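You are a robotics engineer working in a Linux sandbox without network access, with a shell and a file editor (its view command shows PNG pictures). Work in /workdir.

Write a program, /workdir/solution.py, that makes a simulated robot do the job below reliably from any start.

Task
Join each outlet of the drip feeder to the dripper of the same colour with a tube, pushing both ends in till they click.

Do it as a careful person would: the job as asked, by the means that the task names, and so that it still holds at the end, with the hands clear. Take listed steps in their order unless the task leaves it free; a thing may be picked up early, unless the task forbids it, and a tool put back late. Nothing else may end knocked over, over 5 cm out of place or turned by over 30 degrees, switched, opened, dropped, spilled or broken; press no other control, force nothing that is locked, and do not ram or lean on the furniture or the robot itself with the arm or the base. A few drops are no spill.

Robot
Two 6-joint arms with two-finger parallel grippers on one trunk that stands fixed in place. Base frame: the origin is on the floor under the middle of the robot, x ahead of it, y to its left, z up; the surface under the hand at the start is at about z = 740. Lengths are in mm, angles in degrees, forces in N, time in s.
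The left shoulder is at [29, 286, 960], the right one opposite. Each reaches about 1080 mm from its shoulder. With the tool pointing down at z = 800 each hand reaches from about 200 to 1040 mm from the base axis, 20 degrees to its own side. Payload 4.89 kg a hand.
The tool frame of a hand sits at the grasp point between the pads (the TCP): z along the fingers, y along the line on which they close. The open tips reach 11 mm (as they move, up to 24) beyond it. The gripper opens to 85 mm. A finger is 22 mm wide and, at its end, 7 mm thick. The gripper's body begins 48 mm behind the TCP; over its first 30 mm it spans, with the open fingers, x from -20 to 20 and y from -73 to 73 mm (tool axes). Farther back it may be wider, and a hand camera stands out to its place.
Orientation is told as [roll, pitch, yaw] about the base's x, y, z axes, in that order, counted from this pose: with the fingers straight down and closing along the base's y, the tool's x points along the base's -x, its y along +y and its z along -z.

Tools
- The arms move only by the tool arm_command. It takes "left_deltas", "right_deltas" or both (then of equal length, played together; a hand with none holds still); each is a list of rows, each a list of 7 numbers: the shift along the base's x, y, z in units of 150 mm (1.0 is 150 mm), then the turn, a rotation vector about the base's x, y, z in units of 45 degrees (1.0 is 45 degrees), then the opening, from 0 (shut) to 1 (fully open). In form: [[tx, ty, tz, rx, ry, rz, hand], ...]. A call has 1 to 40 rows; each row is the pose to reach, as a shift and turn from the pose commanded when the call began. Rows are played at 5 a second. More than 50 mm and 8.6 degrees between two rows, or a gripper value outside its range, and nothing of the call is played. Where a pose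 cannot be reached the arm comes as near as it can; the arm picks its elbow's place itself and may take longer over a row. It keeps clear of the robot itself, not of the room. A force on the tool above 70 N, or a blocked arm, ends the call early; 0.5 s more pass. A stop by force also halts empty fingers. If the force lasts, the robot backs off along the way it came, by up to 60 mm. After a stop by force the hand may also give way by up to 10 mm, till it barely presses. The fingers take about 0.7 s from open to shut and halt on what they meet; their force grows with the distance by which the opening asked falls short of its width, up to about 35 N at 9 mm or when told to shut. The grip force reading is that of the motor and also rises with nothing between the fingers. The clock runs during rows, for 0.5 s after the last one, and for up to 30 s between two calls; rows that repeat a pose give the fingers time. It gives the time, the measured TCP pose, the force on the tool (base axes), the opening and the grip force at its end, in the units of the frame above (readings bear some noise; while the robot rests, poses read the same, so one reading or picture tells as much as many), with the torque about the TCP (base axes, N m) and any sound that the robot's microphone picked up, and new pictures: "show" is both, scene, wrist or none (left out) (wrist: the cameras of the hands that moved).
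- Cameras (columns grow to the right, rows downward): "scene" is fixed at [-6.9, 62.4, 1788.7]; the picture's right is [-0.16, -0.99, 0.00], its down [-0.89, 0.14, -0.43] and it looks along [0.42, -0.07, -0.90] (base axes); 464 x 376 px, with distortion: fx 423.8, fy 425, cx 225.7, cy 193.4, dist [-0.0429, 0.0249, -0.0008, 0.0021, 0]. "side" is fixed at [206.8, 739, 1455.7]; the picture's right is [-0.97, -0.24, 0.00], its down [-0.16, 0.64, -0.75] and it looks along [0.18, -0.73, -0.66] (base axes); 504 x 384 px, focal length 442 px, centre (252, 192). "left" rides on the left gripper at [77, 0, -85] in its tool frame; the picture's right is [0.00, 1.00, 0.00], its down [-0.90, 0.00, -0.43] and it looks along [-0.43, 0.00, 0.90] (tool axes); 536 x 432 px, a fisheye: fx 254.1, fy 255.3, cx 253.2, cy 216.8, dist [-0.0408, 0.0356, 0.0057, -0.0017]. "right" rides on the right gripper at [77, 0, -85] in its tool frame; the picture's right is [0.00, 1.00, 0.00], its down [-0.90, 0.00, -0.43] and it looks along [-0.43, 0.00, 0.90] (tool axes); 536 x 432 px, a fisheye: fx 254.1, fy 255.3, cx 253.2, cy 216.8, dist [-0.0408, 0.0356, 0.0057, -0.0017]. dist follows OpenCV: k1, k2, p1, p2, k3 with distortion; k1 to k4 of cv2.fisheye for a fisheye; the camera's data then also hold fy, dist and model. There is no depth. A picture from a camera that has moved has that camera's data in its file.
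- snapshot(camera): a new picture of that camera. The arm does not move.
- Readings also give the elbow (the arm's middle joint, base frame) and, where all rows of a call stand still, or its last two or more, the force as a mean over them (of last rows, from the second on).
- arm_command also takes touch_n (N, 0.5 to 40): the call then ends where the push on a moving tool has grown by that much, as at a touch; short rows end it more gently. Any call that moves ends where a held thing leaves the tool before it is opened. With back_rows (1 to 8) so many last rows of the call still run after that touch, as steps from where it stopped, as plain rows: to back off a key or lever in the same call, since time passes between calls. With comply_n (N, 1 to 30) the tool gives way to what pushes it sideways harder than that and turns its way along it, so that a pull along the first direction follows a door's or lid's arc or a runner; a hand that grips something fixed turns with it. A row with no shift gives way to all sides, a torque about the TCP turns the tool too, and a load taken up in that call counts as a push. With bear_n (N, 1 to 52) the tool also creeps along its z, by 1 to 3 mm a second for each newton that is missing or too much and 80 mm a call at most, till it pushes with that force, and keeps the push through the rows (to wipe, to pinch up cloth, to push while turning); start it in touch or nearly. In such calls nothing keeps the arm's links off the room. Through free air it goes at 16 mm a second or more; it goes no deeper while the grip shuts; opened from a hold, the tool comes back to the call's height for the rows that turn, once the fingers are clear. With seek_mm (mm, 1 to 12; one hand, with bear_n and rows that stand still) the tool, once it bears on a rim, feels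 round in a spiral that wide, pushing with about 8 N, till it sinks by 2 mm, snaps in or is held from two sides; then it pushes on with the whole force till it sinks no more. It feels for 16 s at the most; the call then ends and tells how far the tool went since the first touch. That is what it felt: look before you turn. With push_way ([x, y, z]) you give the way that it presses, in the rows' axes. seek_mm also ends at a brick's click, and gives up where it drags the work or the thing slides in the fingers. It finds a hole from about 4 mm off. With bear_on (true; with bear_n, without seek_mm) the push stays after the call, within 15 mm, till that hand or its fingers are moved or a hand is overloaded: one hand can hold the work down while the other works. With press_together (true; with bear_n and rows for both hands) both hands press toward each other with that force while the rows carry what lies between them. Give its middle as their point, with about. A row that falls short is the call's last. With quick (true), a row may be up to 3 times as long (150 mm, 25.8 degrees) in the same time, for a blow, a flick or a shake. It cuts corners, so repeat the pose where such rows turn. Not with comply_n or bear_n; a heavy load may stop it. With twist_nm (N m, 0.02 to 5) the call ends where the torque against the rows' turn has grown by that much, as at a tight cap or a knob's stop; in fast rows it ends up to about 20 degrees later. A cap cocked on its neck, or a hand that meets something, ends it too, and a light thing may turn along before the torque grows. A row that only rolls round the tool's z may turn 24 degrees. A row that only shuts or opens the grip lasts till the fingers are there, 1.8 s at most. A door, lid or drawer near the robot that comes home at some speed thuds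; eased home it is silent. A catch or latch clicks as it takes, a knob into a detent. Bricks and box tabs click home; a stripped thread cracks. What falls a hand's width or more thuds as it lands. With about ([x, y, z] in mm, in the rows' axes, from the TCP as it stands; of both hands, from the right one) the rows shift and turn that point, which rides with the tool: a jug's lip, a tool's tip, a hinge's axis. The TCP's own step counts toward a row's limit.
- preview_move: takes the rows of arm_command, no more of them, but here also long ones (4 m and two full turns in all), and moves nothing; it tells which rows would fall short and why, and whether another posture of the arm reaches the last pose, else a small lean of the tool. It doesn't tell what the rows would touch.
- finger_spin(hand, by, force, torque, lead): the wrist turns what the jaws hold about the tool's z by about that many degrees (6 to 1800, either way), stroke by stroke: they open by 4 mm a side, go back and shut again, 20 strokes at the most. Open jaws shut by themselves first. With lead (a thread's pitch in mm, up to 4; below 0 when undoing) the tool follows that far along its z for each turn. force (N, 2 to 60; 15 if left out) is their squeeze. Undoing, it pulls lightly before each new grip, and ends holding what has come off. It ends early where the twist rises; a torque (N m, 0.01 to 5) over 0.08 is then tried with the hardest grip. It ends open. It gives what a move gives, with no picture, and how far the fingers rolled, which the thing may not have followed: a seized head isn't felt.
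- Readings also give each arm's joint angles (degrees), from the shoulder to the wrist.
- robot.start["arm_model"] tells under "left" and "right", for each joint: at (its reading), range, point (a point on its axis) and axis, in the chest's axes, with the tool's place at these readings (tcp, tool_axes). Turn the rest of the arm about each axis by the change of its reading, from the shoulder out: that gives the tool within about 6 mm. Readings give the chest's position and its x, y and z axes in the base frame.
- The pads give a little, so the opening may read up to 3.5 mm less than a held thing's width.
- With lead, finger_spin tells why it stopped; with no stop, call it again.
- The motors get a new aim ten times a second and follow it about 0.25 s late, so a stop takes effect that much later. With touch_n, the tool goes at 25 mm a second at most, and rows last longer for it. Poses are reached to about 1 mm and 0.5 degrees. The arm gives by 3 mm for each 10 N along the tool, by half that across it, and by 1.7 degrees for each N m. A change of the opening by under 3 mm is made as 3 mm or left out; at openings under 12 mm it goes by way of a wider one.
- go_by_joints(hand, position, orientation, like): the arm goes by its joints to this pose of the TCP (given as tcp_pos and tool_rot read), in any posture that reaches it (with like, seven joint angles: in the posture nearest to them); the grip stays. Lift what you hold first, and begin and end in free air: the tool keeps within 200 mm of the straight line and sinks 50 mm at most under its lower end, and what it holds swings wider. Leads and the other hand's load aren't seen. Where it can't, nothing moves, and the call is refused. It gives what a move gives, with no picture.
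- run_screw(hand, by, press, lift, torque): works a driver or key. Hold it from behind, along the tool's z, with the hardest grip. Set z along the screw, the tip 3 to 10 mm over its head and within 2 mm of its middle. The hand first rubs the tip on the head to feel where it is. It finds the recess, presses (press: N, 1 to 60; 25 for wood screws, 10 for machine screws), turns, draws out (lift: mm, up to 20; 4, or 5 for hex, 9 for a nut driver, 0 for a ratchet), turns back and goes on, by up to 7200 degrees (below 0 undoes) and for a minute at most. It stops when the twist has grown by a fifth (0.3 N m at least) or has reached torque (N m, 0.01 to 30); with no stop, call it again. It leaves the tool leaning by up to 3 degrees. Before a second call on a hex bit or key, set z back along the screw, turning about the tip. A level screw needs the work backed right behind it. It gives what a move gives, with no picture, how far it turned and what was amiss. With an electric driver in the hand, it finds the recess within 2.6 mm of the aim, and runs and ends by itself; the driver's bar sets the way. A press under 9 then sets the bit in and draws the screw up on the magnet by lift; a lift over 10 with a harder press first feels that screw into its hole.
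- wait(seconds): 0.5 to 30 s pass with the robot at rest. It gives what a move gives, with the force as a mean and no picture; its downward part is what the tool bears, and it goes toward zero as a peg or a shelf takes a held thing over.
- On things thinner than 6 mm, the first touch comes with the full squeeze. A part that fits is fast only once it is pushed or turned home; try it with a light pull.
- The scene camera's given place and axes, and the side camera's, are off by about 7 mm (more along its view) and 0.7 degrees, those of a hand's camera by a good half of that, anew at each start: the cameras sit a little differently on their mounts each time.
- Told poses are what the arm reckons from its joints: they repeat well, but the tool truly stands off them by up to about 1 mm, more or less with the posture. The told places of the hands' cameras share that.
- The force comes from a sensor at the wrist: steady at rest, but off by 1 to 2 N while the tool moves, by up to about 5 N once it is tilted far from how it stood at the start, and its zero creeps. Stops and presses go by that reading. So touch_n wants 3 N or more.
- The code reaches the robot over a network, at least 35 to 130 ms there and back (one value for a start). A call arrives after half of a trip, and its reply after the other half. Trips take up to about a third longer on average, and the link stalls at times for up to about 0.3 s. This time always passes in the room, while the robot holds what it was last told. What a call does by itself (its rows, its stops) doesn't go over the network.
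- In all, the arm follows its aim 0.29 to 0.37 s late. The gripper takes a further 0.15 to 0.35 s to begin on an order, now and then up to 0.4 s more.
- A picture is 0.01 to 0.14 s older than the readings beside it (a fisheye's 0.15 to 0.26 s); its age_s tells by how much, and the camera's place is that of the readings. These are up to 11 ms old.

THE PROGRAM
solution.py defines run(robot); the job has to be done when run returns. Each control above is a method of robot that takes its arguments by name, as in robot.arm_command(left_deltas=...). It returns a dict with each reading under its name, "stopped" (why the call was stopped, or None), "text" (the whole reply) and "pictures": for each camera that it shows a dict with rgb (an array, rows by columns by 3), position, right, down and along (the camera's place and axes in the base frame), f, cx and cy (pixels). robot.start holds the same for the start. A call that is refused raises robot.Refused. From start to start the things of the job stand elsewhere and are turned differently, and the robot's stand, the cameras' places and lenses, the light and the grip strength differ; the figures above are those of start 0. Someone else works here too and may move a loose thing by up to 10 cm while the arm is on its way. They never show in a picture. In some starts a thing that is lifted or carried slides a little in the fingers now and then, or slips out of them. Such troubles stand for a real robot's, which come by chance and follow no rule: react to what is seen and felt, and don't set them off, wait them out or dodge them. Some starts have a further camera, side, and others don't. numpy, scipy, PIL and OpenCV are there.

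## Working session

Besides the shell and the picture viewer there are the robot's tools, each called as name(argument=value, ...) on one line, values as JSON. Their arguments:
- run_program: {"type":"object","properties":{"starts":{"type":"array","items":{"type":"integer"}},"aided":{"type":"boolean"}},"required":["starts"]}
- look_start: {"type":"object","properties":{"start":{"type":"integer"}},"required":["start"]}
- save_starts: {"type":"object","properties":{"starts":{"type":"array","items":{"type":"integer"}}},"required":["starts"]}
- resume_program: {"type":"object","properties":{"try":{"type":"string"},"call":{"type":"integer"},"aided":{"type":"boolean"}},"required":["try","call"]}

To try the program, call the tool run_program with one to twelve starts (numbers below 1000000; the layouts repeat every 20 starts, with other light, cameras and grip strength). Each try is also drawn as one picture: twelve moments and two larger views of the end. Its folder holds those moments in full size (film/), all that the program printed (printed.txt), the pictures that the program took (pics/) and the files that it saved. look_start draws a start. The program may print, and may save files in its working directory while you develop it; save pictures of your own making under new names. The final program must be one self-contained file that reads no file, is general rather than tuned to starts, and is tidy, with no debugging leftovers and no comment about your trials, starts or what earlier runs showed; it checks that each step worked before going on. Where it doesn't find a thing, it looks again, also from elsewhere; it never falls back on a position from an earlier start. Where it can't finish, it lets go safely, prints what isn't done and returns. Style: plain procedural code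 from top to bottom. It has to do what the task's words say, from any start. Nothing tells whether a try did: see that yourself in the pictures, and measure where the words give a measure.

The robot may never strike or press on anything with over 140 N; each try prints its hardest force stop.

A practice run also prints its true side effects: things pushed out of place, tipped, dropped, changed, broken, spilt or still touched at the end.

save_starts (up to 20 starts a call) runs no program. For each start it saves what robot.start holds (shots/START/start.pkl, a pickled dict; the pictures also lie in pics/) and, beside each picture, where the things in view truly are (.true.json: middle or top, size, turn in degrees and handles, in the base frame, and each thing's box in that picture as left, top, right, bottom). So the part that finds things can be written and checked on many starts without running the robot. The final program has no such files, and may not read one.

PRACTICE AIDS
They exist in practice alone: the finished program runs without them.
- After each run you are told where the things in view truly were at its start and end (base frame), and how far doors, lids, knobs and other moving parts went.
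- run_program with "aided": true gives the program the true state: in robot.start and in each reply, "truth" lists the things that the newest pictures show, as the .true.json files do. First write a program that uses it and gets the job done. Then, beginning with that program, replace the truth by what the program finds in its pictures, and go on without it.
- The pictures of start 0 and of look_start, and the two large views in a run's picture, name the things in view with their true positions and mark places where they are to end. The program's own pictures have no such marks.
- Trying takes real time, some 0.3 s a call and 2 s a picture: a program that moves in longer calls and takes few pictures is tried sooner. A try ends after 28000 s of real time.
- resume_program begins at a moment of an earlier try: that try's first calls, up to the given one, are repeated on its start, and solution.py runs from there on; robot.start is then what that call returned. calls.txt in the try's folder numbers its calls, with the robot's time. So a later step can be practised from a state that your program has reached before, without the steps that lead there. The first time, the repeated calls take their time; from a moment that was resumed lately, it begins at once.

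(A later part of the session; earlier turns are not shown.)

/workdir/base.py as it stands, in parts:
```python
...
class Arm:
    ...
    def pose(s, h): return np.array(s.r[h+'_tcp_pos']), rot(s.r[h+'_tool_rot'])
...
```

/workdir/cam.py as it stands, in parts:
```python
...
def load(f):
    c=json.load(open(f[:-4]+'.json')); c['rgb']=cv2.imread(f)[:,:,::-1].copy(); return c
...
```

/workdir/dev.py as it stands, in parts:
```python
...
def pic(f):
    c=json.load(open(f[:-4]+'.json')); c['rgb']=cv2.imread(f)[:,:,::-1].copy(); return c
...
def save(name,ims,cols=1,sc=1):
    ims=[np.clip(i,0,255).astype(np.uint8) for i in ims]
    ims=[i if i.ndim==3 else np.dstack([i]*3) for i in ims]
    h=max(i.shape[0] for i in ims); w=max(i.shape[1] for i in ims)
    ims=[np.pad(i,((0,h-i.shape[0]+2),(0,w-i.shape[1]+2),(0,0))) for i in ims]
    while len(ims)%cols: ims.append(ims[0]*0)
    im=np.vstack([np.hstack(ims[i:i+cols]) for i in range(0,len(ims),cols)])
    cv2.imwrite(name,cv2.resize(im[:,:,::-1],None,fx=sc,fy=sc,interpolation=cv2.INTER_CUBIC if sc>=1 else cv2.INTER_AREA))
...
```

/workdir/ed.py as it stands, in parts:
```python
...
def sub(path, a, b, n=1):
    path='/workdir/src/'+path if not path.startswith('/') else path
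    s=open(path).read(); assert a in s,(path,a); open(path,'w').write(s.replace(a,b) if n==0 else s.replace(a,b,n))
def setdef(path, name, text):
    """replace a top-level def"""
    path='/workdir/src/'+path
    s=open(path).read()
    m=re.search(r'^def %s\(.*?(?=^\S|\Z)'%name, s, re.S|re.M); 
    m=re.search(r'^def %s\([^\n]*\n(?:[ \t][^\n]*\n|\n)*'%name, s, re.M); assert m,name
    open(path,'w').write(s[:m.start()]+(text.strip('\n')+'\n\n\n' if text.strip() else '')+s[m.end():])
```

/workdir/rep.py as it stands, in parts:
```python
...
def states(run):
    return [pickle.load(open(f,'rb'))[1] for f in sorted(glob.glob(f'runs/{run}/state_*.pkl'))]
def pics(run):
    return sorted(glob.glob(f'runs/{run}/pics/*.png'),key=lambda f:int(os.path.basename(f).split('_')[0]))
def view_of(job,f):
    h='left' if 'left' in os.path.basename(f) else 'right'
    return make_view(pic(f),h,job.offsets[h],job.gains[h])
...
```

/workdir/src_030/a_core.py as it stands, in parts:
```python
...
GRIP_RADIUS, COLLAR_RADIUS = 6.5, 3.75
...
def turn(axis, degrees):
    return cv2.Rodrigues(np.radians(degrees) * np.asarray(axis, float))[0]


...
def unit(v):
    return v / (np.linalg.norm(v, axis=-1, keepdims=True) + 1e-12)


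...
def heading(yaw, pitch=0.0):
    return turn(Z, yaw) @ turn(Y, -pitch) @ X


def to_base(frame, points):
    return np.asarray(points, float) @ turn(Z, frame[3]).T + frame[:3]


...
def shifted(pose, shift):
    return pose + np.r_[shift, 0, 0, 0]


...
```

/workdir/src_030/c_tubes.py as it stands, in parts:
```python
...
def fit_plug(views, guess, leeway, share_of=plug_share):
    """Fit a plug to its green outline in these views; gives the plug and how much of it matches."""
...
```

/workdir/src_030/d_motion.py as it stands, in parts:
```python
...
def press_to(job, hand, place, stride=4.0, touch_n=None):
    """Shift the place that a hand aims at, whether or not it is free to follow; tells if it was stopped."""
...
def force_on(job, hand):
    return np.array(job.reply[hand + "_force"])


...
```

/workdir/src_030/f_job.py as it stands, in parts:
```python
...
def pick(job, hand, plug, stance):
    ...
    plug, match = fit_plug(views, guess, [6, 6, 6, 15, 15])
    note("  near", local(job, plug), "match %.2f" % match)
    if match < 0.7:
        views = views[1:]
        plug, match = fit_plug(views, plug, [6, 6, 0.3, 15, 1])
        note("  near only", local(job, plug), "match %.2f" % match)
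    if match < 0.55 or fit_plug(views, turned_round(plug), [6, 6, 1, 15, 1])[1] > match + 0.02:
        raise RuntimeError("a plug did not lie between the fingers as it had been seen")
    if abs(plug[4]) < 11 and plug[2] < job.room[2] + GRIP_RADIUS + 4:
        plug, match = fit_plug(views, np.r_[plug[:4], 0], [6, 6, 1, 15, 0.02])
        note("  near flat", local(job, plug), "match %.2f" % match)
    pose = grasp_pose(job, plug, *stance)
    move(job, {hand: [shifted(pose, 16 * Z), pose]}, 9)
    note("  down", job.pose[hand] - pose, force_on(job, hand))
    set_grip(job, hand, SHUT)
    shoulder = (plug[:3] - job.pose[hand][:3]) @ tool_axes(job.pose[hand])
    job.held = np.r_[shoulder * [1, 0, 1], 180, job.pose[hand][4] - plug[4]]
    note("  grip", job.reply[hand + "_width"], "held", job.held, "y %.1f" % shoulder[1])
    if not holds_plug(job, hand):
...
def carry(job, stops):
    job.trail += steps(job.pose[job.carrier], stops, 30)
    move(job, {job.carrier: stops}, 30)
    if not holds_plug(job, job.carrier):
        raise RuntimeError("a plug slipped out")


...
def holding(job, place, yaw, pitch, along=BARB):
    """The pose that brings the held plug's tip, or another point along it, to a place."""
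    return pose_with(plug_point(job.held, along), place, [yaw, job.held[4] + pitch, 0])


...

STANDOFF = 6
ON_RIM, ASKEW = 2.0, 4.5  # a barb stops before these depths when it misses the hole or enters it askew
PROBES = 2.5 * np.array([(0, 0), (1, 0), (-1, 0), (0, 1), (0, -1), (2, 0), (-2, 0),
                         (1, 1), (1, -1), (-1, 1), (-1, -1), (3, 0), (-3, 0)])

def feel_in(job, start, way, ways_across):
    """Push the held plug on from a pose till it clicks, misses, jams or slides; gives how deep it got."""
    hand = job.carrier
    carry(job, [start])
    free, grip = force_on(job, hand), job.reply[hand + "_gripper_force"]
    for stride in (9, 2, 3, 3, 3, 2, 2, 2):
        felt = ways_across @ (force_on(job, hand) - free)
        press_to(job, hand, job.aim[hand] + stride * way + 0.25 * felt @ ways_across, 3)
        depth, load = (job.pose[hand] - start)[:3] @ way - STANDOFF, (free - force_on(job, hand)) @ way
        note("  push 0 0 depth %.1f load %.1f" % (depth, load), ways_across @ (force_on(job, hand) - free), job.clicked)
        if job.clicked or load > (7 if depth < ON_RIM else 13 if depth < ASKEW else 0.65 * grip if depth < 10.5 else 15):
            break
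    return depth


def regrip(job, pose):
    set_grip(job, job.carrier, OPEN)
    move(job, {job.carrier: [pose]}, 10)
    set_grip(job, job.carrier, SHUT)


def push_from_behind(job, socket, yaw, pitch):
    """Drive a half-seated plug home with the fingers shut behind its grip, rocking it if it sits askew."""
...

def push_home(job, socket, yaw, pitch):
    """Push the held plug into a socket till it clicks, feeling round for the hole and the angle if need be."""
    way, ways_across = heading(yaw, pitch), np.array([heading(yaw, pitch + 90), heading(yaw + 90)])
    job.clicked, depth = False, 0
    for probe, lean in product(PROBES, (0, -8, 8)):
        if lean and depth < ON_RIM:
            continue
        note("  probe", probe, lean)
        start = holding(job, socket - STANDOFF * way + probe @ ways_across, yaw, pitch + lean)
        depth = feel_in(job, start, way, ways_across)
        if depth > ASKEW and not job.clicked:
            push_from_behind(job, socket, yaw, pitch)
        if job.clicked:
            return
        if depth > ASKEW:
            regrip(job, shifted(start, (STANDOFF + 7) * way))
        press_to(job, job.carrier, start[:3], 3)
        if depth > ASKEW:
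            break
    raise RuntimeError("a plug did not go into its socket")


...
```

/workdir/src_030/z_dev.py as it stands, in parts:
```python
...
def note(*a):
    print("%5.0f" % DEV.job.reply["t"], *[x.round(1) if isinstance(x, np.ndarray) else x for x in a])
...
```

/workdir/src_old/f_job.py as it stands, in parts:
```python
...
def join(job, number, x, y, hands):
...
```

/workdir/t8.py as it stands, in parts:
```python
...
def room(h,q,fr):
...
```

View /workdir/v/a.png

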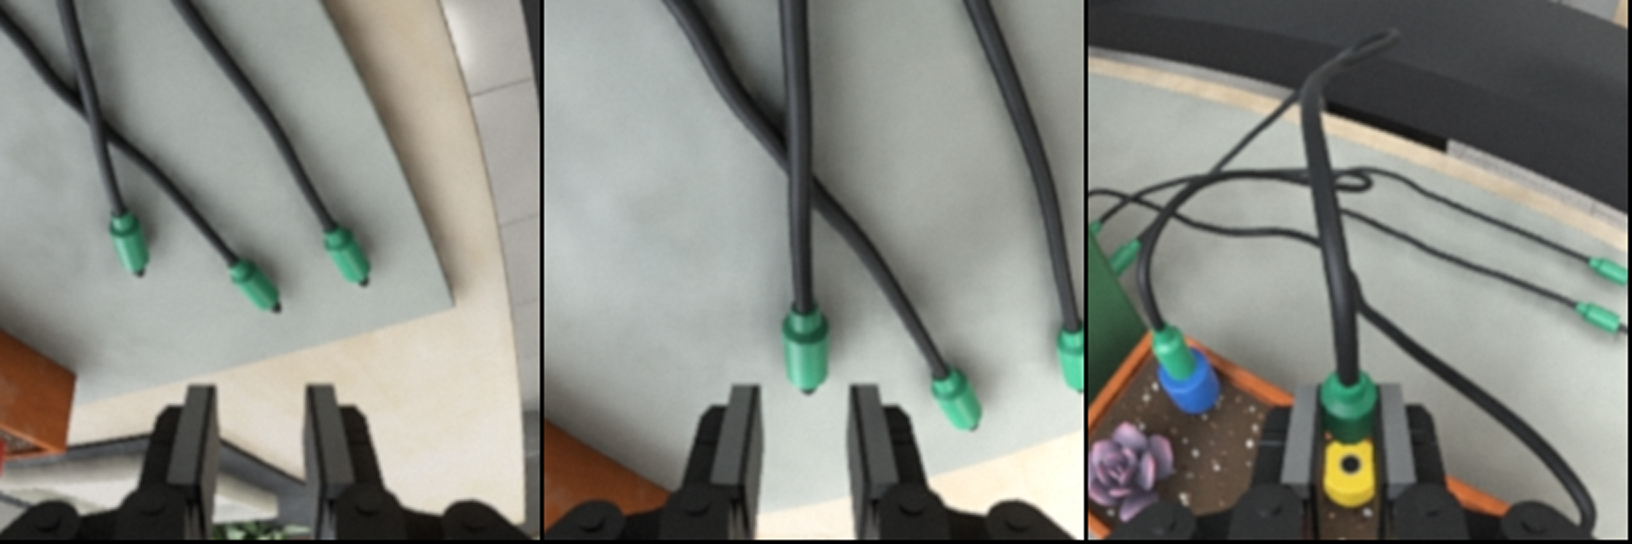

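```bash
cd /workdir && python3 - <<'E'
import glob,re,os
for r in sorted(glob.glob('runs/03[012]*')+glob.glob('runs/02[6-9]*')):
    L=open(r+'/printed.txt').read().split('\n')
    cur=None;out=[]
    for l in L:
        m=re.match(r'\s*\d+ (outlet \d|dripper \d)',l)
        if m:
            cur=[m[1]]; out.append(cur)
        elif cur is not None:
            p=re.match(r'\s*\d+ +push (\S+) (\S+) depth (\S+) load (\S+) .*(True|False)',l)
            if p: cur.append(f'{p[3]}/{float(p[4]):.0f}'+('!' if p[5]=='True' else ''))
            elif 'probe' in l: cur.append('P'+re.sub(r'\s+',' ',l.split('probe')[1]).replace('[0. 0.] 0',''))
            elif 'behind' in l: cur.append('BEHIND '+l.split()[2])
    for c in out:
        if sum(x.startswith('P') for x in c)>1 or any('BEH' in x for x in c): print(os.path.basename(r)[9:],' '.join(c))
E
```

```text
73 dripper 4 P  -0.2/9 P [2.5 0. ] 0 -0.3/10 P [-2.5 0. ] 0 1.7/2 2.5/4 5.6/6 6.7/12 10.2/9!
73 dripper 1 P  3.1/0 5.1/2 7.3/6 9.3/7 10.4/14 10.9/17 BEHIND 8.1 0.7/9 5.0/6!
73 outlet 2 P  2.7/0 4.3/4 7.1/5 8.0/8 9.4/13 10.6/17 BEHIND 7.2
70 outlet 3 P  0.3/7 P [2.5 0. ] 0 2.0/4 2.9/6 5.4/8 7.0/12 11.5/8!
70 dripper 4 P  0.9/6 1.0/10 P [2.5 0. ] 0 0.6/11 P [-2.5 0. ] 0 2.3/2 3.3/4 5.8/7 6.8/14 8.3/20 12.3/14!
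70 dripper 5 P  0.8/4 2.2/6 4.0/8 5.9/11 8.0/14 8.9/17 9.4/23 9.4/26 BEHIND 0.0 3.3/0 6.8/1 10.4/1
83 dripper 1 P  3.0/0 5.2/1 6.9/3 9.3/6 9.7/15 10.8/19 BEHIND 8.0 1.1/10 5.6/6!
81 dripper 1 P  3.6/-0 4.5/2 7.1/5 8.0/9 9.3/14 9.4/20 10.4/24 BEHIND 7.2 0.3/11 1.4/17 1.9/25 2.4/25 7.1/12!
84 outlet 2 P  2.8/0 4.8/3 6.6/6 8.7/7 10.1/13 10.6/17 BEHIND 7.6 -0.1/10 0.1/18 1.0/25 1.2/26 1.9/22 5.7/19!
85 dripper 1 P  2.8/0 5.1/1 6.9/5 9.2/8 9.4/16 10.7/19 BEHIND 7.6 1.1/7 5.7/3!
96 dripper 2 P  3.2/-0 3.7/4 3.8/15 P [0. 0.] -8 3.3/2 3.5/9 3.9/18 P [0. 0.] 8 3.1/0 4.9/1 7.4/5 9.2/8 9.6/16 10.8/18 BEHIND 8.0 0.0/10 1.2/19 5.2/15!
96 outlet 0 P  2.0/3 3.3/4 6.3/5 7.4/9 8.1/16 9.4/19 BEHIND 8.0 0.1/11 0.4/17 1.3/26 1.4/27 2.1/23 5.7/18!
96 dripper 1 P  2.1/-0 4.3/0 6.9/5 8.7/8 10.0/15 10.9/17 BEHIND 8.0 0.3/10 4.3/8!
86 dripper 4 P  0.8/11 P [2.5 0. ] 0 0.5/8 P [-2.5 0. ] 0 2.3/2 3.3/4 6.5/7 7.6/11 11.8/8!
86 dripper 3 P  0.9/7 1.0/14 P [2.5 0. ] 0 0.8/12 P [-2.5 0. ] 0 2.7/2 3.9/5 6.2/6 7.8/12 11.8/8!
86 outlet 5 P  3.4/-0 4.6/2 6.3/5 8.6/8 9.8/13 10.4/17 11.3/19 BEHIND 7.2 1.3/8!
86 dripper 1 P  3.6/0 5.1/2 5.2/10 9.1/9 10.5/11 10.6/16 BEHIND 8.0 1.1/8 2.1/15 6.7/14!
86 outlet 2 P  3.5/1 4.3/2 6.2/7 8.8/7 10.2/12 11.0/15 BEHIND 7.6 0.1/11 0.5/19 1.2/25 1.3/26 1.5/24 5.3/19!
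87 dripper 1 P  3.0/0 4.5/2 6.4/6 7.9/10 8.7/18 9.2/22 11.1/22 BEHIND 7.4 1.0/7 5.4/5!
88 outlet 4 P  2.4/0 4.0/2 6.9/4 7.9/8 9.2/16 9.7/19 BEHIND 7.4 0.1/9 3.6/9!
88 dripper 1 P  3.4/-0 4.9/2 6.4/6 8.1/11 9.4/17 10.1/22 BEHIND 8.2 1.0/9 5.1/5!
89 dripper 1 P  3.0/-0 5.0/1 6.9/5 8.8/7 9.1/17 9.8/23 10.2/27 BEHIND 8.0 1.2/9 5.8/5!
91 dripper 1 P  2.6/-0 4.6/1 6.5/4 9.1/5 9.3/15 9.6/18 10.4/24 11.7/25 BEHIND 8.1 0.4/11 4.7/8!
92 dripper 4 P  3.0/0 4.6/3 7.5/3 8.7/9 9.9/16 10.8/17 BEHIND 7.6 0.0/10 4.5/8!
92 dripper 1 P  2.8/0 4.0/4 6.4/5 8.3/8 8.6/16 10.0/18 BEHIND 7.3 0.7/11 1.8/16 6.3/14!
94 outlet 1 P  3.5/0 4.9/3 6.6/6 8.8/7 10.1/12 10.9/17 BEHIND 7.6 0.2/10 0.4/17 0.9/26 1.0/25 1.2/28 5.6/15!
94 dripper 1 P  3.0/0 4.2/3 6.6/4 8.8/9 9.3/16 10.4/22 10.7/24 BEHIND 8.1 0.4/8 4.7/5!
95 dripper 1 P  3.5/-0 4.0/3 6.9/4 8.8/6 9.0/16 9.3/20 9.9/26 BEHIND 7.5 1.4/9 5.9/4!
1000 dripper 2 P  0.7/7 0.8/14 P [2.5 0. ] 0 0.6/12 P [-2.5 0. ] 0 2.4/2 3.6/5 5.9/8 7.1/14 8.6/20 12.6/14!
1000 dripper 1 P  2.5/-0 4.5/1 6.6/5 8.6/7 9.6/16 10.3/19 12.5/19 BEHIND 7.2 0.5/8 2.5/14!
123403 dripper 1 P  3.4/-0 5.2/2 6.6/6 8.8/10 9.5/17 BEHIND 7.7 0.8/8 5.1/5!
123403 outlet 2 P  3.0/-1 3.8/1 6.1/4 8.4/6 9.1/11 9.5/14 10.8/17 BEHIND 7.7 0.1/10 0.9/17 2.0/23 3.4/25 7.5/14!
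2002 dripper 4 P  -0.1/10 P [2.5 0. ] 0 -0.2/8 P [-2.5 0. ] 0 1.9/2 3.6/6 6.0/6 7.3/11 11.5/7!
2002 outlet 5 P  3.0/-0 5.4/-0 6.7/3 8.5/5 10.5/10 11.0/13 12.1/17 BEHIND 7.6 0.2/9 1.2/16 5.2/14!
2002 dripper 1 P  3.1/-0 5.1/-0 8.1/1 8.8/6 10.8/9 10.9/14 11.2/18 BEHIND 7.6 0.3/8 1.5/15 2.8/21 6.8/17!
234510 dripper 2 P  2.4/0 3.7/3 6.5/4 7.9/9 8.8/15 9.8/20 BEHIND 7.3
234510 outlet 5 P  1.8/-0 3.4/2 5.6/5 7.6/8 8.8/14 9.5/17 BEHIND 7.5 0.1/9 3.5/8!
234510 dripper 1 P  2.6/0 4.6/2 6.6/6 8.5/9 9.4/16 10.7/20 BEHIND 7.5 0.5/9 4.9/6!
3003 dripper 1 P  2.6/0 4.2/3 5.9/7 7.4/12 8.3/20 9.2/23 9.7/27 BEHIND 8.0 0.1/10 4.7/7!
345602 dripper 2 P  3.0/0 4.6/2 6.4/5 9.1/5 10.6/12 11.4/16 BEHIND 7.7 0.1/12 4.1/9!
345602 dripper 4 P  2.3/2 3.4/4 6.0/6 7.1/12 8.2/18 BEHIND 7.7 0.0/8 2.1/8 4.5/17!
345602 dripper 1 P  4.5/-0 5.5/0 6.3/6 6.4/14 8.0/18 BEHIND 0.0 2.9/-1 6.9/-0 9.9/0 13.7/0
4010 dripper 1 P  2.4/0 3.9/4 4.1/13 P [0. 0.] -8 2.4/1 3.9/4 4.1/10 4.4/20 P [0. 0.] 8 3.3/0 5.3/1 7.1/5 9.5/6 10.3/14 10.9/17 BEHIND 7.9 0.5/10 5.4/7!
456717 dripper 1 P  3.5/0 4.4/6 7.2/5 9.1/7 9.6/15 10.8/18 BEHIND 7.6 1.3/6 5.6/1!
5013 dripper 3 P  0.2/9 P [2.5 0. ] 0 0.0/11 P [-2.5 0. ] 0 2.3/3 3.3/6 5.3/8 6.4/13 7.7/18 11.6/12!
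5013 dripper 1 P  3.0/0 4.9/2 6.8/5 8.8/8 9.3/15 10.1/20 10.8/23 BEHIND 7.7 1.0/7 5.4/7!
6017 dripper 1 P  3.0/-0 5.1/-0 6.1/6 6.3/16 8.3/18 BEHIND 0.0 3.9/0 7.2/1 10.2/0
7018 dripper 1 P  3.2/-0 4.8/1 6.4/4 8.4/6 8.6/14 9.3/19 BEHIND 7.4 0.8/7 5.5/1!
8019 dripper 1 P  3.4/-0 4.9/2 6.8/6 8.8/9 9.7/16 10.4/20 11.3/25 BEHIND 7.6 0.1/11 4.2/8!
```

```bash
cd /workdir && cat > z1.py <<'E'
import glob,re,os,numpy as np
def picks(r):
    L=open(r+'/printed.txt').read().split('\n'); out=[]; cur=None
    for l in L:
        m=re.match(r'\s*(\d+) +(.*)',l)
        if not m: continue
        t,b=int(m[1]),m[2]
        arr=lambda s: np.array([float(x) for x in re.findall(r'-?\d+\.?\d*',s)])
        if b.startswith('pick'): cur=dict(t=t,run=r,pick=arr(b.split(']')[0]),hand=b.split(']')[1].split()[0],stance=arr(b.split(']')[1]),probes=[]); out.append(cur)
        elif cur is None: continue
        elif b.startswith('fit'): cur['fit']=arr(b); cur['tf']=t
        elif b.startswith('near flat'): cur['flat']=arr(b)
        elif b.startswith('near ['): cur['near']=arr(b); cur['tn']=t
        elif b.startswith('outlet') or b.startswith('dripper '): cur['to']=b[:9].strip()
        elif b.startswith('in hand'): cur['inh']=arr(b)
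        elif b.startswith('probe'): cur['probes'].append([arr(b),[]])
        elif b.startswith('push 0'): a=arr(b); cur['probes'][-1][1].append((a[2],a[3],'True' in b))
        elif b.startswith('behind'): cur['behind']=True
    for c in out:
        if c['probes']:
            p=np.array(c['probes'][-1][1]); c['contact']=np.interp(3,np.maximum.accumulate(p[:,1])+1e-3*np.arange(len(p)),p[:,0]); c['off']=c['probes'][-1][0]
    return out
if __name__=='__main__':
    A=[c for r in sorted(glob.glob('runs/03[012]*')) for c in picks(r) if 'contact' in c and 'flat' in c]
    for to in sorted({c['to'] for c in A}):
        B=[c for c in A if c['to']==to]
        z=np.array([c['flat'][2] for c in B]); d=np.array([c['contact'] for c in B]); p=np.array([c['near'][4] for c in B])
        print(to,len(B),'lean',sorted({int(c['stance'][0]) for c in B}),'z %.1f+-%.1f pitch %.1f+-%.1f contact %.1f+-%.1f corr %.2f slope %.2f resid %.2f'%(z.mean(),z.std(),p.mean(),p.std(),d.mean(),d.std(),np.corrcoef(z,d)[0,1],np.polyfit(z,d,1)[0],(d-np.polyval(np.polyfit(z,d,1),z)).std()),'behind',sum('behind' in c for c in B),'reprobe',[(round(c['flat'][2],1)) for c in B if abs(c['off'][0])>0],'tip %.1f'%np.mean([c['inh'][5] for c in B]))
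E
python3 z1.py
```

```text
dripper 0 24 lean [32] z 7.1+-0.5 pitch -3.0+-1.0 contact 3.2+-0.8 corr -0.28 slope -0.48 resid 0.76 behind 0 reprobe [] tip 0.8
dripper 1 25 lean [32] z 5.2+-0.7 pitch -6.4+-1.0 contact 5.3+-1.0 corr -0.36 slope -0.49 resid 0.92 behind 23 reprobe [] tip 0.4
dripper 2 24 lean [32] z 6.3+-0.6 pitch -3.0+-1.1 contact 3.4+-0.9 corr -0.29 slope -0.45 resid 0.89 behind 3 reprobe [np.float64(6.2)] tip 0.9
dripper 3 24 lean [32, 36] z 5.9+-0.5 pitch -1.2+-0.9 contact 2.9+-0.7 corr -0.21 slope -0.31 resid 0.71 behind 0 reprobe [np.float64(5.5), np.float64(5.4)] tip 1.5
dripper 4 24 lean [32, 36] z 5.3+-0.5 pitch -3.3+-1.2 contact 3.0+-0.8 corr -0.04 slope -0.07 resid 0.84 behind 2 reprobe [np.float64(5.0), np.float64(4.7)] tip 1.0
dripper 5 22 lean [32] z 5.9+-0.5 pitch -1.3+-0.9 contact 3.1+-1.1 corr -0.13 slope -0.29 resid 1.05 behind 0 reprobe [] tip 1.9
outlet 0 24 lean [8, 15] z 6.9+-0.6 pitch -1.5+-1.7 contact 3.1+-0.9 corr -0.04 slope -0.06 resid 0.88 behind 1 reprobe [] tip 0.9
outlet 1 24 lean [8, 15] z 6.9+-0.6 pitch -1.8+-1.5 contact 3.1+-1.0 corr -0.44 slope -0.83 resid 0.93 behind 1 reprobe [] tip 1.7
outlet 2 22 lean [15, 25] z 6.3+-0.5 pitch -1.5+-1.1 contact 4.4+-0.9 corr -0.02 slope -0.04 resid 0.86 behind 3 reprobe [] tip -0.0
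outlet 3 24 lean [15] z 6.8+-0.5 pitch -0.5+-1.9 contact 2.4+-0.7 corr -0.29 slope -0.40 resid 0.71 behind 0 reprobe [] tip 0.8
outlet 4 24 lean [15] z 6.7+-0.5 pitch -0.9+-1.2 contact 3.2+-0.8 corr -0.39 slope -0.69 resid 0.75 behind 1 reprobe [] tip -0.2
outlet 5 24 lean [15] z 6.4+-0.6 pitch -1.5+-1.7 contact 3.9+-1.2 corr -0.41 slope -0.84 resid 1.12 behind 3 reprobe [] tip 1.7
```

```bash
cd /workdir && grep -h Trouble runs/*/printed.txt | cut -c1-90 | sort | uniq -c | sort -rn | head -30; grep -l "slipped" runs/*/printed.txt; python3 - <<'E'
from dev import *
ims=[]
for r,fs in (('032_start6017',['553_scene','587_left','545_left']),):
    for f in fs: ims.append(pic(f'runs/{r}/pics/{f}.png')['rgb'])
import os
P=sorted(glob.glob('runs/032_start345602/pics/*.png'),key=lambda f:int(os.path.basename(f).split('_')[0]))
print([os.path.basename(p) for p in P[-75:-45]])
save('v/a.png',ims,3,1)
E
```

```text
     14 Trouble: an arm fell short of its goal
     10 Trouble: there was no room to drag a tube
      3 Trouble: a plug did not go into its socket
      2 Trouble: a plug did not lie between the fingers as it had been seen
      1 Trouble: the fingers missed a tube
      1 Trouble: row 1 steps farther than a row can; nothing moved
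      1 Trouble: a push was stopped: stopped in row 3 (left hand): the held thing left the tool; t
      1 Trouble: a plug sat badly in the fingers
['364_right.png', '385_left.png', '388_right.png', '389_scene.png', '401_left.png', '403_right.png', '404_scene.png', '408_right.png', '411_right.png', '427_right.png', '439_left.png', '441_right.png', '442_scene.png', '446_left.png', '449_left.png', '457_left.png', '478_left.png', '480_right.png', '481_scene.png', '485_left.png', '488_left.png', '496_left.png', '524_left.png', '526_right.png', '529_left.png', '531_right.png', '532_scene.png', '537_left.png', '540_left.png', '549_left.png']
```

View /workdir/v/a.png

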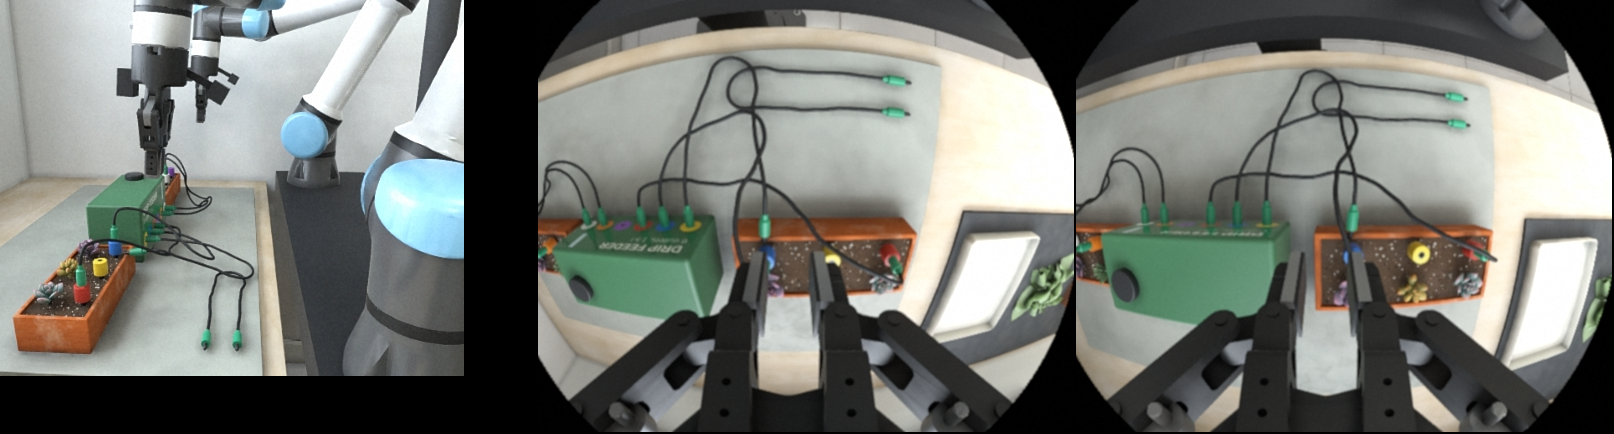

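```bash
cd /workdir && nproc && cat > z2.py <<'E'
from rep import *
from z1 import picks
from multiprocessing import Pool
def work(r):
    run=os.path.basename(r); S=states(run); job=SimpleNamespace(**S[0]); P=[f for f in pics(run) if not os.path.basename(f).startswith('000')]
    snaps=[float(l.split()[1]) for l in open(f'runs/{run}/calls.txt') if 'snapshot' in l]
    out=[]
    for c in picks(r):
        if 'contact' not in c or 'flat' not in c: continue
        V=[view_of(job,P[int(np.argmin(np.abs(np.array(snaps)-t)))]) for t in (c['tf'],c['tn'])]
        base=lambda p: np.r_[to_base(job.room,p[:3]),p[3]+job.room[3],p[4]]
        near,old=base(c['near']),base(c['flat']); res={}
        def onz(p,z):
            ray=unit(p[:3]-V[1].place); return np.r_[p[:3]+ray*(job.room[2]+z-p[2])/ray[2],p[3:]]
        res['old']=old; res['near']=near
        res['zfix']=fit_plug(V,onz(near,6.3),[6,6,.02,15,15])[0]
        res['zfix0']=fit_plug(V,np.r_[onz(near,6.3)[:4],0],[6,6,.02,15,.02])[0]
        zz=(c['near'][2]+6.4)/2
        res['zhalf']=fit_plug(V,onz(near,zz),[6,6,.02,15,15])[0]
        res['zhalf+2']=fit_plug(V,np.r_[onz(near,zz)[:4],near[4]+2],[6,6,.02,15,.02])[0]
        res['zfix+2']=fit_plug(V,np.r_[onz(near,6.3)[:4],near[4]+2],[6,6,.02,15,.02])[0]
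        c['res']={k:np.r_[(p[:3]-old[:3])@turn(Z,old[3]),p[4]] for k,p in res.items()}
        out.append(c)
    return out
if __name__=='__main__':
    with Pool(8) as p: A=sum(p.map(work,sorted(glob.glob('runs/03[012]*'))),[])
    pickle.dump(A,open('v/z2.pkl','wb'))
E
OMP_NUM_THREADS=1 timeout 560 python3 z2.py; python3 - <<'E'
import pickle,numpy as np
A=pickle.load(open('/workdir/v/z2.pkl','rb'))
for k in A[0]['res']:
    d=np.array([c['contact']+c['res'][k][0] for c in A])
    print('%8s'%k,'all %.2f+-%.2f max %.1f min %.1f'%(d.mean(),d.std(),d.max(),d.min()),' '.join('%s:%.1f±%.1f'%(to[0]+to[-1],np.mean(x:=[v for v,c in zip(d,A) if c['to']==to]),np.std(x)) for to in sorted({c['to'] for c in A})))
E
```

```text
2
     old all 3.43+-1.18 max 8.3 min 1.3 d0:3.2±0.8 d1:5.3±1.0 d2:3.4±0.9 d3:2.9±0.7 d4:3.0±0.8 d5:3.1±1.1 o0:3.1±0.9 o1:3.1±1.0 o2:4.4±0.9 o3:2.4±0.7 o4:3.2±0.8 o5:3.9±1.2
    near all 3.04+-1.08 max 7.1 min 0.6 d0:2.2±0.8 d1:3.6±1.1 d2:2.8±0.8 d3:2.8±0.7 d4:2.7±0.8 d5:3.0±1.0 o0:3.0±0.9 o1:3.0±1.1 o2:4.3±0.8 o3:2.4±0.9 o4:3.1±0.9 o5:3.7±1.3
    zfix all 2.97+-1.12 max 7.0 min 0.3 d0:3.4±0.8 d1:2.3±1.2 d2:2.6±0.9 d3:2.5±0.7 d4:2.0±0.8 d5:2.6±1.0 o0:3.3±0.9 o1:3.2±1.0 o2:4.2±0.9 o3:2.7±0.9 o4:3.3±0.8 o5:3.7±1.2
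   zfix0 all 3.38+-1.16 max 7.7 min 0.5 d0:4.1±0.8 d1:4.0±1.0 d2:3.3±1.0 d3:2.5±0.8 d4:2.1±1.0 d5:2.7±1.1 o0:3.6±0.9 o1:3.6±0.9 o2:4.4±1.0 o3:2.9±0.7 o4:3.5±0.7 o5:4.0±1.1
   zhalf all 2.96+-1.04 max 6.8 min 0.9 d0:2.7±0.8 d1:2.8±1.1 d2:2.7±0.8 d3:2.6±0.7 d4:2.2±0.8 d5:2.8±1.0 o0:3.1±0.9 o1:3.1±1.0 o2:4.2±0.9 o3:2.5±0.9 o4:3.2±0.8 o5:3.7±1.2
 zhalf+2 all 3.32+-1.05 max 7.2 min 0.8 d0:3.2±0.7 d1:3.4±1.1 d2:3.2±0.8 d3:2.9±0.7 d4:2.4±0.8 d5:3.1±1.0 o0:3.4±0.9 o1:3.4±1.0 o2:4.5±0.9 o3:2.8±0.8 o4:3.5±0.8 o5:4.0±1.2
  zfix+2 all 3.29+-1.19 max 7.6 min -0.3 d0:3.8±0.8 d1:2.8±1.2 d2:3.1±0.9 d3:2.7±0.8 d4:1.7±1.0 d5:2.9±1.0 o0:3.6±1.0 o1:3.6±0.9 o2:4.5±0.9 o3:3.1±0.9 o4:3.7±0.8 o5:4.0±1.2
```

```bash
cd /workdir && python3 - <<'E'
from dev import *
R='runs/032_start345602/'
ims=[pic(R+f'pics/{f}.png')['rgb'][:300] for f in ('478_left','524_left','529_left')]
import glob
ms=sorted(glob.glob(R+'map_*.png')); print(ms[12:17])
ims+=[cv2.imread(m)[:250,200:720,::-1] for m in ms[12:15]]
save('v/a.png',ims,3,1)
E
```

```text
['runs/032_start345602/map_0543.png', 'runs/032_start345602/map_0597.png', 'runs/032_start345602/map_0601.png', 'runs/032_start345602/map_0642.png', 'runs/032_start345602/map_0647.png']
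```

View /workdir/v/a.png

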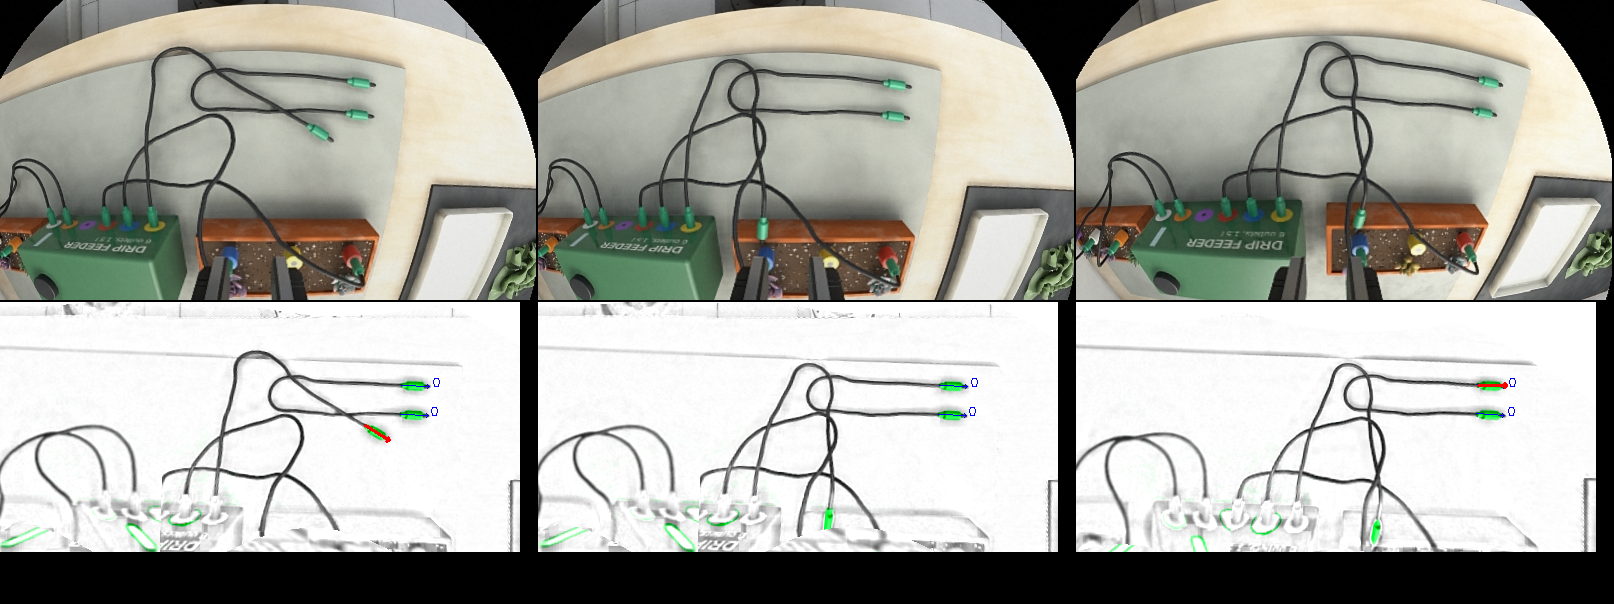

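```bash
cd /workdir && cat ed.py && grep -h " over " runs/03[012]*/printed.txt | awk '{print $6}' | sort -n | uniq -c | tr '\n' ' ' && python3 - <<'E'
from ed import *
f='src/f_job.py'
sub(f,'''    if abs(plug[4]) < 11 and plug[2] < job.room[2] + GRIP_RADIUS + 4:
        plug, match = fit_plug(views, np.r_[plug[:4], 0], [6, 6, 1, 15, 0.02])
''','''    above, ray = plug[2] - job.room[2] - GRIP_RADIUS, plug[:3] - views[-1].place
    if above < 3:
        # On the mat a plug's height is known as well as it is seen, and the fit pitches it a little too far down.
        plug, match = fit_plug(views, plug + np.r_[-0.5 * above * ray / ray[2], 0, 2], [6, 6, 0.02, 15, 0.02])
''')
sub(f,'''STANDOFF = 6
ON_RIM, ASKEW = 2.0, 4.5  # a barb stops before these depths when it misses the hole or enters it askew
''','''STANDOFF = 6
ON_RIM = 2.0  # a barb that misses the hole stops before this depth
''')
setdef(f,'feel_in','''def feel_in(job, start, way, ways_across):
    """Push the held plug on from a pose till it clicks or stops; tells whether it "missed", "jammed" or "entered"."""
    hand = job.carrier
    carry(job, [start])
    free, grip, touch = force_on(job, hand), job.reply[hand + "_gripper_force"], ON_RIM
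    for stride in (9, 2, 2.5, 2.5, 2.5, 2.5, 2, 2, 2):
        felt = ways_across @ (force_on(job, hand) - free)
        press_to(job, hand, job.aim[hand] + stride * way + 0.25 * felt @ ways_across, 3)
        depth, load = (job.pose[hand] - start)[:3] @ way - STANDOFF, (free - force_on(job, hand)) @ way
        note("  push 0 0 depth %.1f load %.1f" % (depth, load), ways_across @ (force_on(job, hand) - free), job.clicked)
        if load < 2.5:
            touch = max(touch, depth)
        state = "missed" if depth < ON_RIM else "jammed" if depth < touch + 2.3 else "entered"
        if job.clicked or load > {"missed": 7, "jammed": 12, "entered": 0.65 * grip if depth < 10.5 else 15}[state]:
            break
    return state
''')
setdef(f,'push_home','''def push_home(job, socket, yaw, pitch):
    """Push the held plug into a socket till it clicks, feeling round for the hole and the angle if need be."""
    way, ways_across = heading(yaw, pitch), np.array([heading(yaw, pitch + 90), heading(yaw + 90)])
    job.clicked, state = False, "missed"
    for probe, lean in product(PROBES, (0, -8, 8)):
        if lean and state == "missed":
            continue
        note("  probe", probe, lean)
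        start = holding(job, socket - STANDOFF * way + probe @ ways_across, yaw, pitch + lean)
        state = feel_in(job, start, way, ways_across)
        if state == "entered" and not job.clicked:
            push_from_behind(job, socket, yaw, pitch)
        if job.clicked:
            return
        if state == "entered":
            regrip(job, shifted(start, (STANDOFF + 7) * way))
        press_to(job, job.carrier, start[:3], 3)
        if state == "entered":
            break
    raise RuntimeError("a plug did not go into its socket")
''')
E
```

```text
import re
def sub(path, a, b, n=1):
    path='/workdir/src/'+path if not path.startswith('/') else path
    s=open(path).read(); assert a in s,(path,a); open(path,'w').write(s.replace(a,b) if n==0 else s.replace(a,b,n))
def setdef(path, name, text):
    """replace a top-level def"""
    path='/workdir/src/'+path
    s=open(path).read()
    m=re.search(r'^def %s\(.*?(?=^\S|\Z)'%name, s, re.S|re.M); 
    m=re.search(r'^def %s\([^\n]*\n(?:[ \t][^\n]*\n|\n)*'%name, s, re.M); assert m,name
    open(path,'w').write(s[:m.start()]+(text.strip('\n')+'\n\n\n' if text.strip() else '')+s[m.end():])
      1 -0.18       1 -0.08       4 -0.07       4 -0.06       6 -0.05       1 -0.04       2 0.00       2 0.40       1 0.64       1 0.68       1 0.69       1 0.76       1 0.77       4 0.78       3 0.79       9 0.80       9 0.81       6 0.82       4 0.83       2 0.84       3 0.85       6 0.86       5 0.87       6 0.88      10 0.89      25 0.90      73 0.91      54 0.92      16 0.93      62 0.94      71 0.95      16 0.96      22 1.00 Traceback (most recent call last):
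  File "<stdin>", line 3, in <module>
  File "/workdir/ed.py", line 4, in sub
    s=open(path).read(); assert a in s,(path,a); open(path,'w').write(s.replace(a,b) if n==0 else s.replace(a,b,n))
      ~~~~^^^^^^
FileNotFoundError: [Errno 2] No such file or directory: '/workdir/src/src/f_job.py'
```

```bash
cd /workdir && python3 - <<'E'
from ed import *
f='f_job.py'
sub(f,'''    if abs(plug[4]) < 11 and plug[2] < job.room[2] + GRIP_RADIUS + 4:
        plug, match = fit_plug(views, np.r_[plug[:4], 0], [6, 6, 1, 15, 0.02])
''','''    above, ray = plug[2] - job.room[2] - GRIP_RADIUS, plug[:3] - views[-1].place
    if above < 3:
        # On the mat a plug's height is known as well as it is seen, and the fit pitches it a little too far down.
        plug, match = fit_plug(views, plug + np.r_[-0.5 * above * ray / ray[2], 0, 2], [6, 6, 0.02, 15, 0.02])
''')
sub(f,'''STANDOFF = 6
ON_RIM, ASKEW = 2.0, 4.5  # a barb stops before these depths when it misses the hole or enters it askew
''','''STANDOFF = 6
ON_RIM = 2.0  # a barb that misses the hole stops before this depth
''')
setdef(f,'feel_in','''def feel_in(job, start, way, ways_across):
    """Push the held plug on from a pose till it clicks or stops; tells whether it "missed", "jammed" or "entered"."""
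    hand = job.carrier
    carry(job, [start])
    free, grip, touch = force_on(job, hand), job.reply[hand + "_gripper_force"], ON_RIM
    for stride in (9, 2, 2.5, 2.5, 2.5, 2.5, 2, 2, 2):
        felt = ways_across @ (force_on(job, hand) - free)
        press_to(job, hand, job.aim[hand] + stride * way + 0.25 * felt @ ways_across, 3)
        depth, load = (job.pose[hand] - start)[:3] @ way - STANDOFF, (free - force_on(job, hand)) @ way
        note("  push 0 0 depth %.1f load %.1f" % (depth, load), ways_across @ (force_on(job, hand) - free), job.clicked)
        if load < 2.5:
            touch = max(touch, depth)
        state = "missed" if depth < ON_RIM else "jammed" if depth < touch + 2.3 else "entered"
        if job.clicked or load > {"missed": 7, "jammed": 12, "entered": 0.65 * grip if depth < 10.5 else 15}[state]:
            break
    return state
''')
setdef(f,'push_home','''def push_home(job, socket, yaw, pitch):
    """Push the held plug into a socket till it clicks, feeling round for the hole and the angle if need be."""
    way, ways_across = heading(yaw, pitch), np.array([heading(yaw, pitch + 90), heading(yaw + 90)])
    job.clicked, state = False, "missed"
    for probe, lean in product(PROBES, (0, -8, 8)):
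        if lean and state == "missed":
            continue
        note("  probe", probe, lean)
        start = holding(job, socket - STANDOFF * way + probe @ ways_across, yaw, pitch + lean)
        state = feel_in(job, start, way, ways_across)
        if state == "entered" and not job.clicked:
            push_from_behind(job, socket, yaw, pitch)
        if job.clicked:
            return
        if state == "entered":
            regrip(job, shifted(start, (STANDOFF + 7) * way))
        press_to(job, job.carrier, start[:3], 3)
        if state == "entered":
            break
    raise RuntimeError("a plug did not go into its socket")
''')
E
for r in runs/03[012]*; do grep " over " $r/printed.txt | awk -v r=$r '$6<0.87 && $6>0.5 {print r,$0}'; done | cut -c10-120 | awk '{printf "%s t%s %s %s%s%s%s | ", $1,$2,$7,$8,$9,$11,(NR%4?"":"\n")}'
```

```text
start81 t66 0.84 [] | start81 t296 0.80 [[-148.1,-44.8,93.3, | start81 t393 0.86 [] | start84 t284 0.82 [[-146.6,-44.0,92.3,
 | start84 t636 0.79 [[-128.0,167.9,64.6, | start85 t305 0.86 [[-155.6,-44.9,95.2, | start96 t324 0.81 [[-146.2,-45.0,91.1, | start96 t683 0.76 [[-142.6,216.8,79.0,
 | start86 t291 0.83 [[-156.4,-43.3,95.7, | start87 t278 0.81 [[-151.9,-44.1,93.8, | start87 t617 0.81 [[-126.5,168.0,61.6, | start88 t288 0.82 [[-148.9,-45.4,93.7,
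 | start88 t632 0.81 [[-126.3,170.1,61.6, | start89 t300 0.85 [[-147.3,-44.7,91.5, | start89 t676 0.80 [[-144.6,217.0,77.2, | start91 t286 0.81 [[-148.8,-45.2,93.5,
 | start91 t635 0.69 [[-144.4,214.6,73.7, | start92 t304 0.81 [[-148.0,-44.2,91.6, | start94 t281 0.82 [[-148.3,-45.3,92.4, | start95 t282 0.80 [[-146.9,-44.8,91.6,
 | start1000 t287 0.81 [[-150.0,-44.5,93.4, | start1000 t637 0.86 [[-139.3,215.7,80.6, | start123403 t296 0.80 [[-146.7,-45.4,91.7, | start123403 t394 0.86 []
 | start2002 t298 0.80 [[-145.7,-43.5,92.2, | start2002 t694 0.82 [[-143.9,215.3,78.1, | start234510 t301 0.83 [[-151.4,-45.2,93.2, | start234510 t674 0.68 [[-145.9,215.2,74.2,
 | start3003 t298 0.83 [[-146.5,-44.9,91.6, | start345602 t58 0.86 [] | start345602 t283 0.80 [[-148.6,-44.0,92.3, | start345602 t382 0.86 []
 | start345602 t822 0.79 [[-18.8,193.4,194.8, | start345602 t828 0.78 [[-19.1,193.5,193.5, | start345602 t834 0.78 [[2.4,199.0,14.4, | start345602 t865 0.80 [[-18.3,193.3,193.5,
 | start4010 t274 0.82 [[-148.7,-47.2,93.3, | start456717 t289 0.85 [[-147.7,-44.3,91.6, | start5013 t289 0.81 [[-152.8,-44.2,92.9, | start5013 t662 0.64 [[-156.3,186.8,246.4,
 | start6017 t61 0.85 [] | start6017 t280 0.83 [[-149.1,-48.7,95.6, | start6017 t642 0.77 [[-13.4,211.8,173.8, | start6017 t660 0.78 [[-13.5,212.3,172.5,
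 | start7018 t274 0.84 [[-155.5,-43.8,93.5, | start8019 t63 0.81 [] | start8019 t292 0.78 [[-149.5,-44.1,91.7, | start8019 t429 0.80 [[-164.2,57.0,77.7,
 | start8019 t549 0.79 [[-111.5,332.8,61.4, | start8019 t599 0.80 [] | start8019 t647 0.82 [[-128.9,168.0,62.8, | 
```

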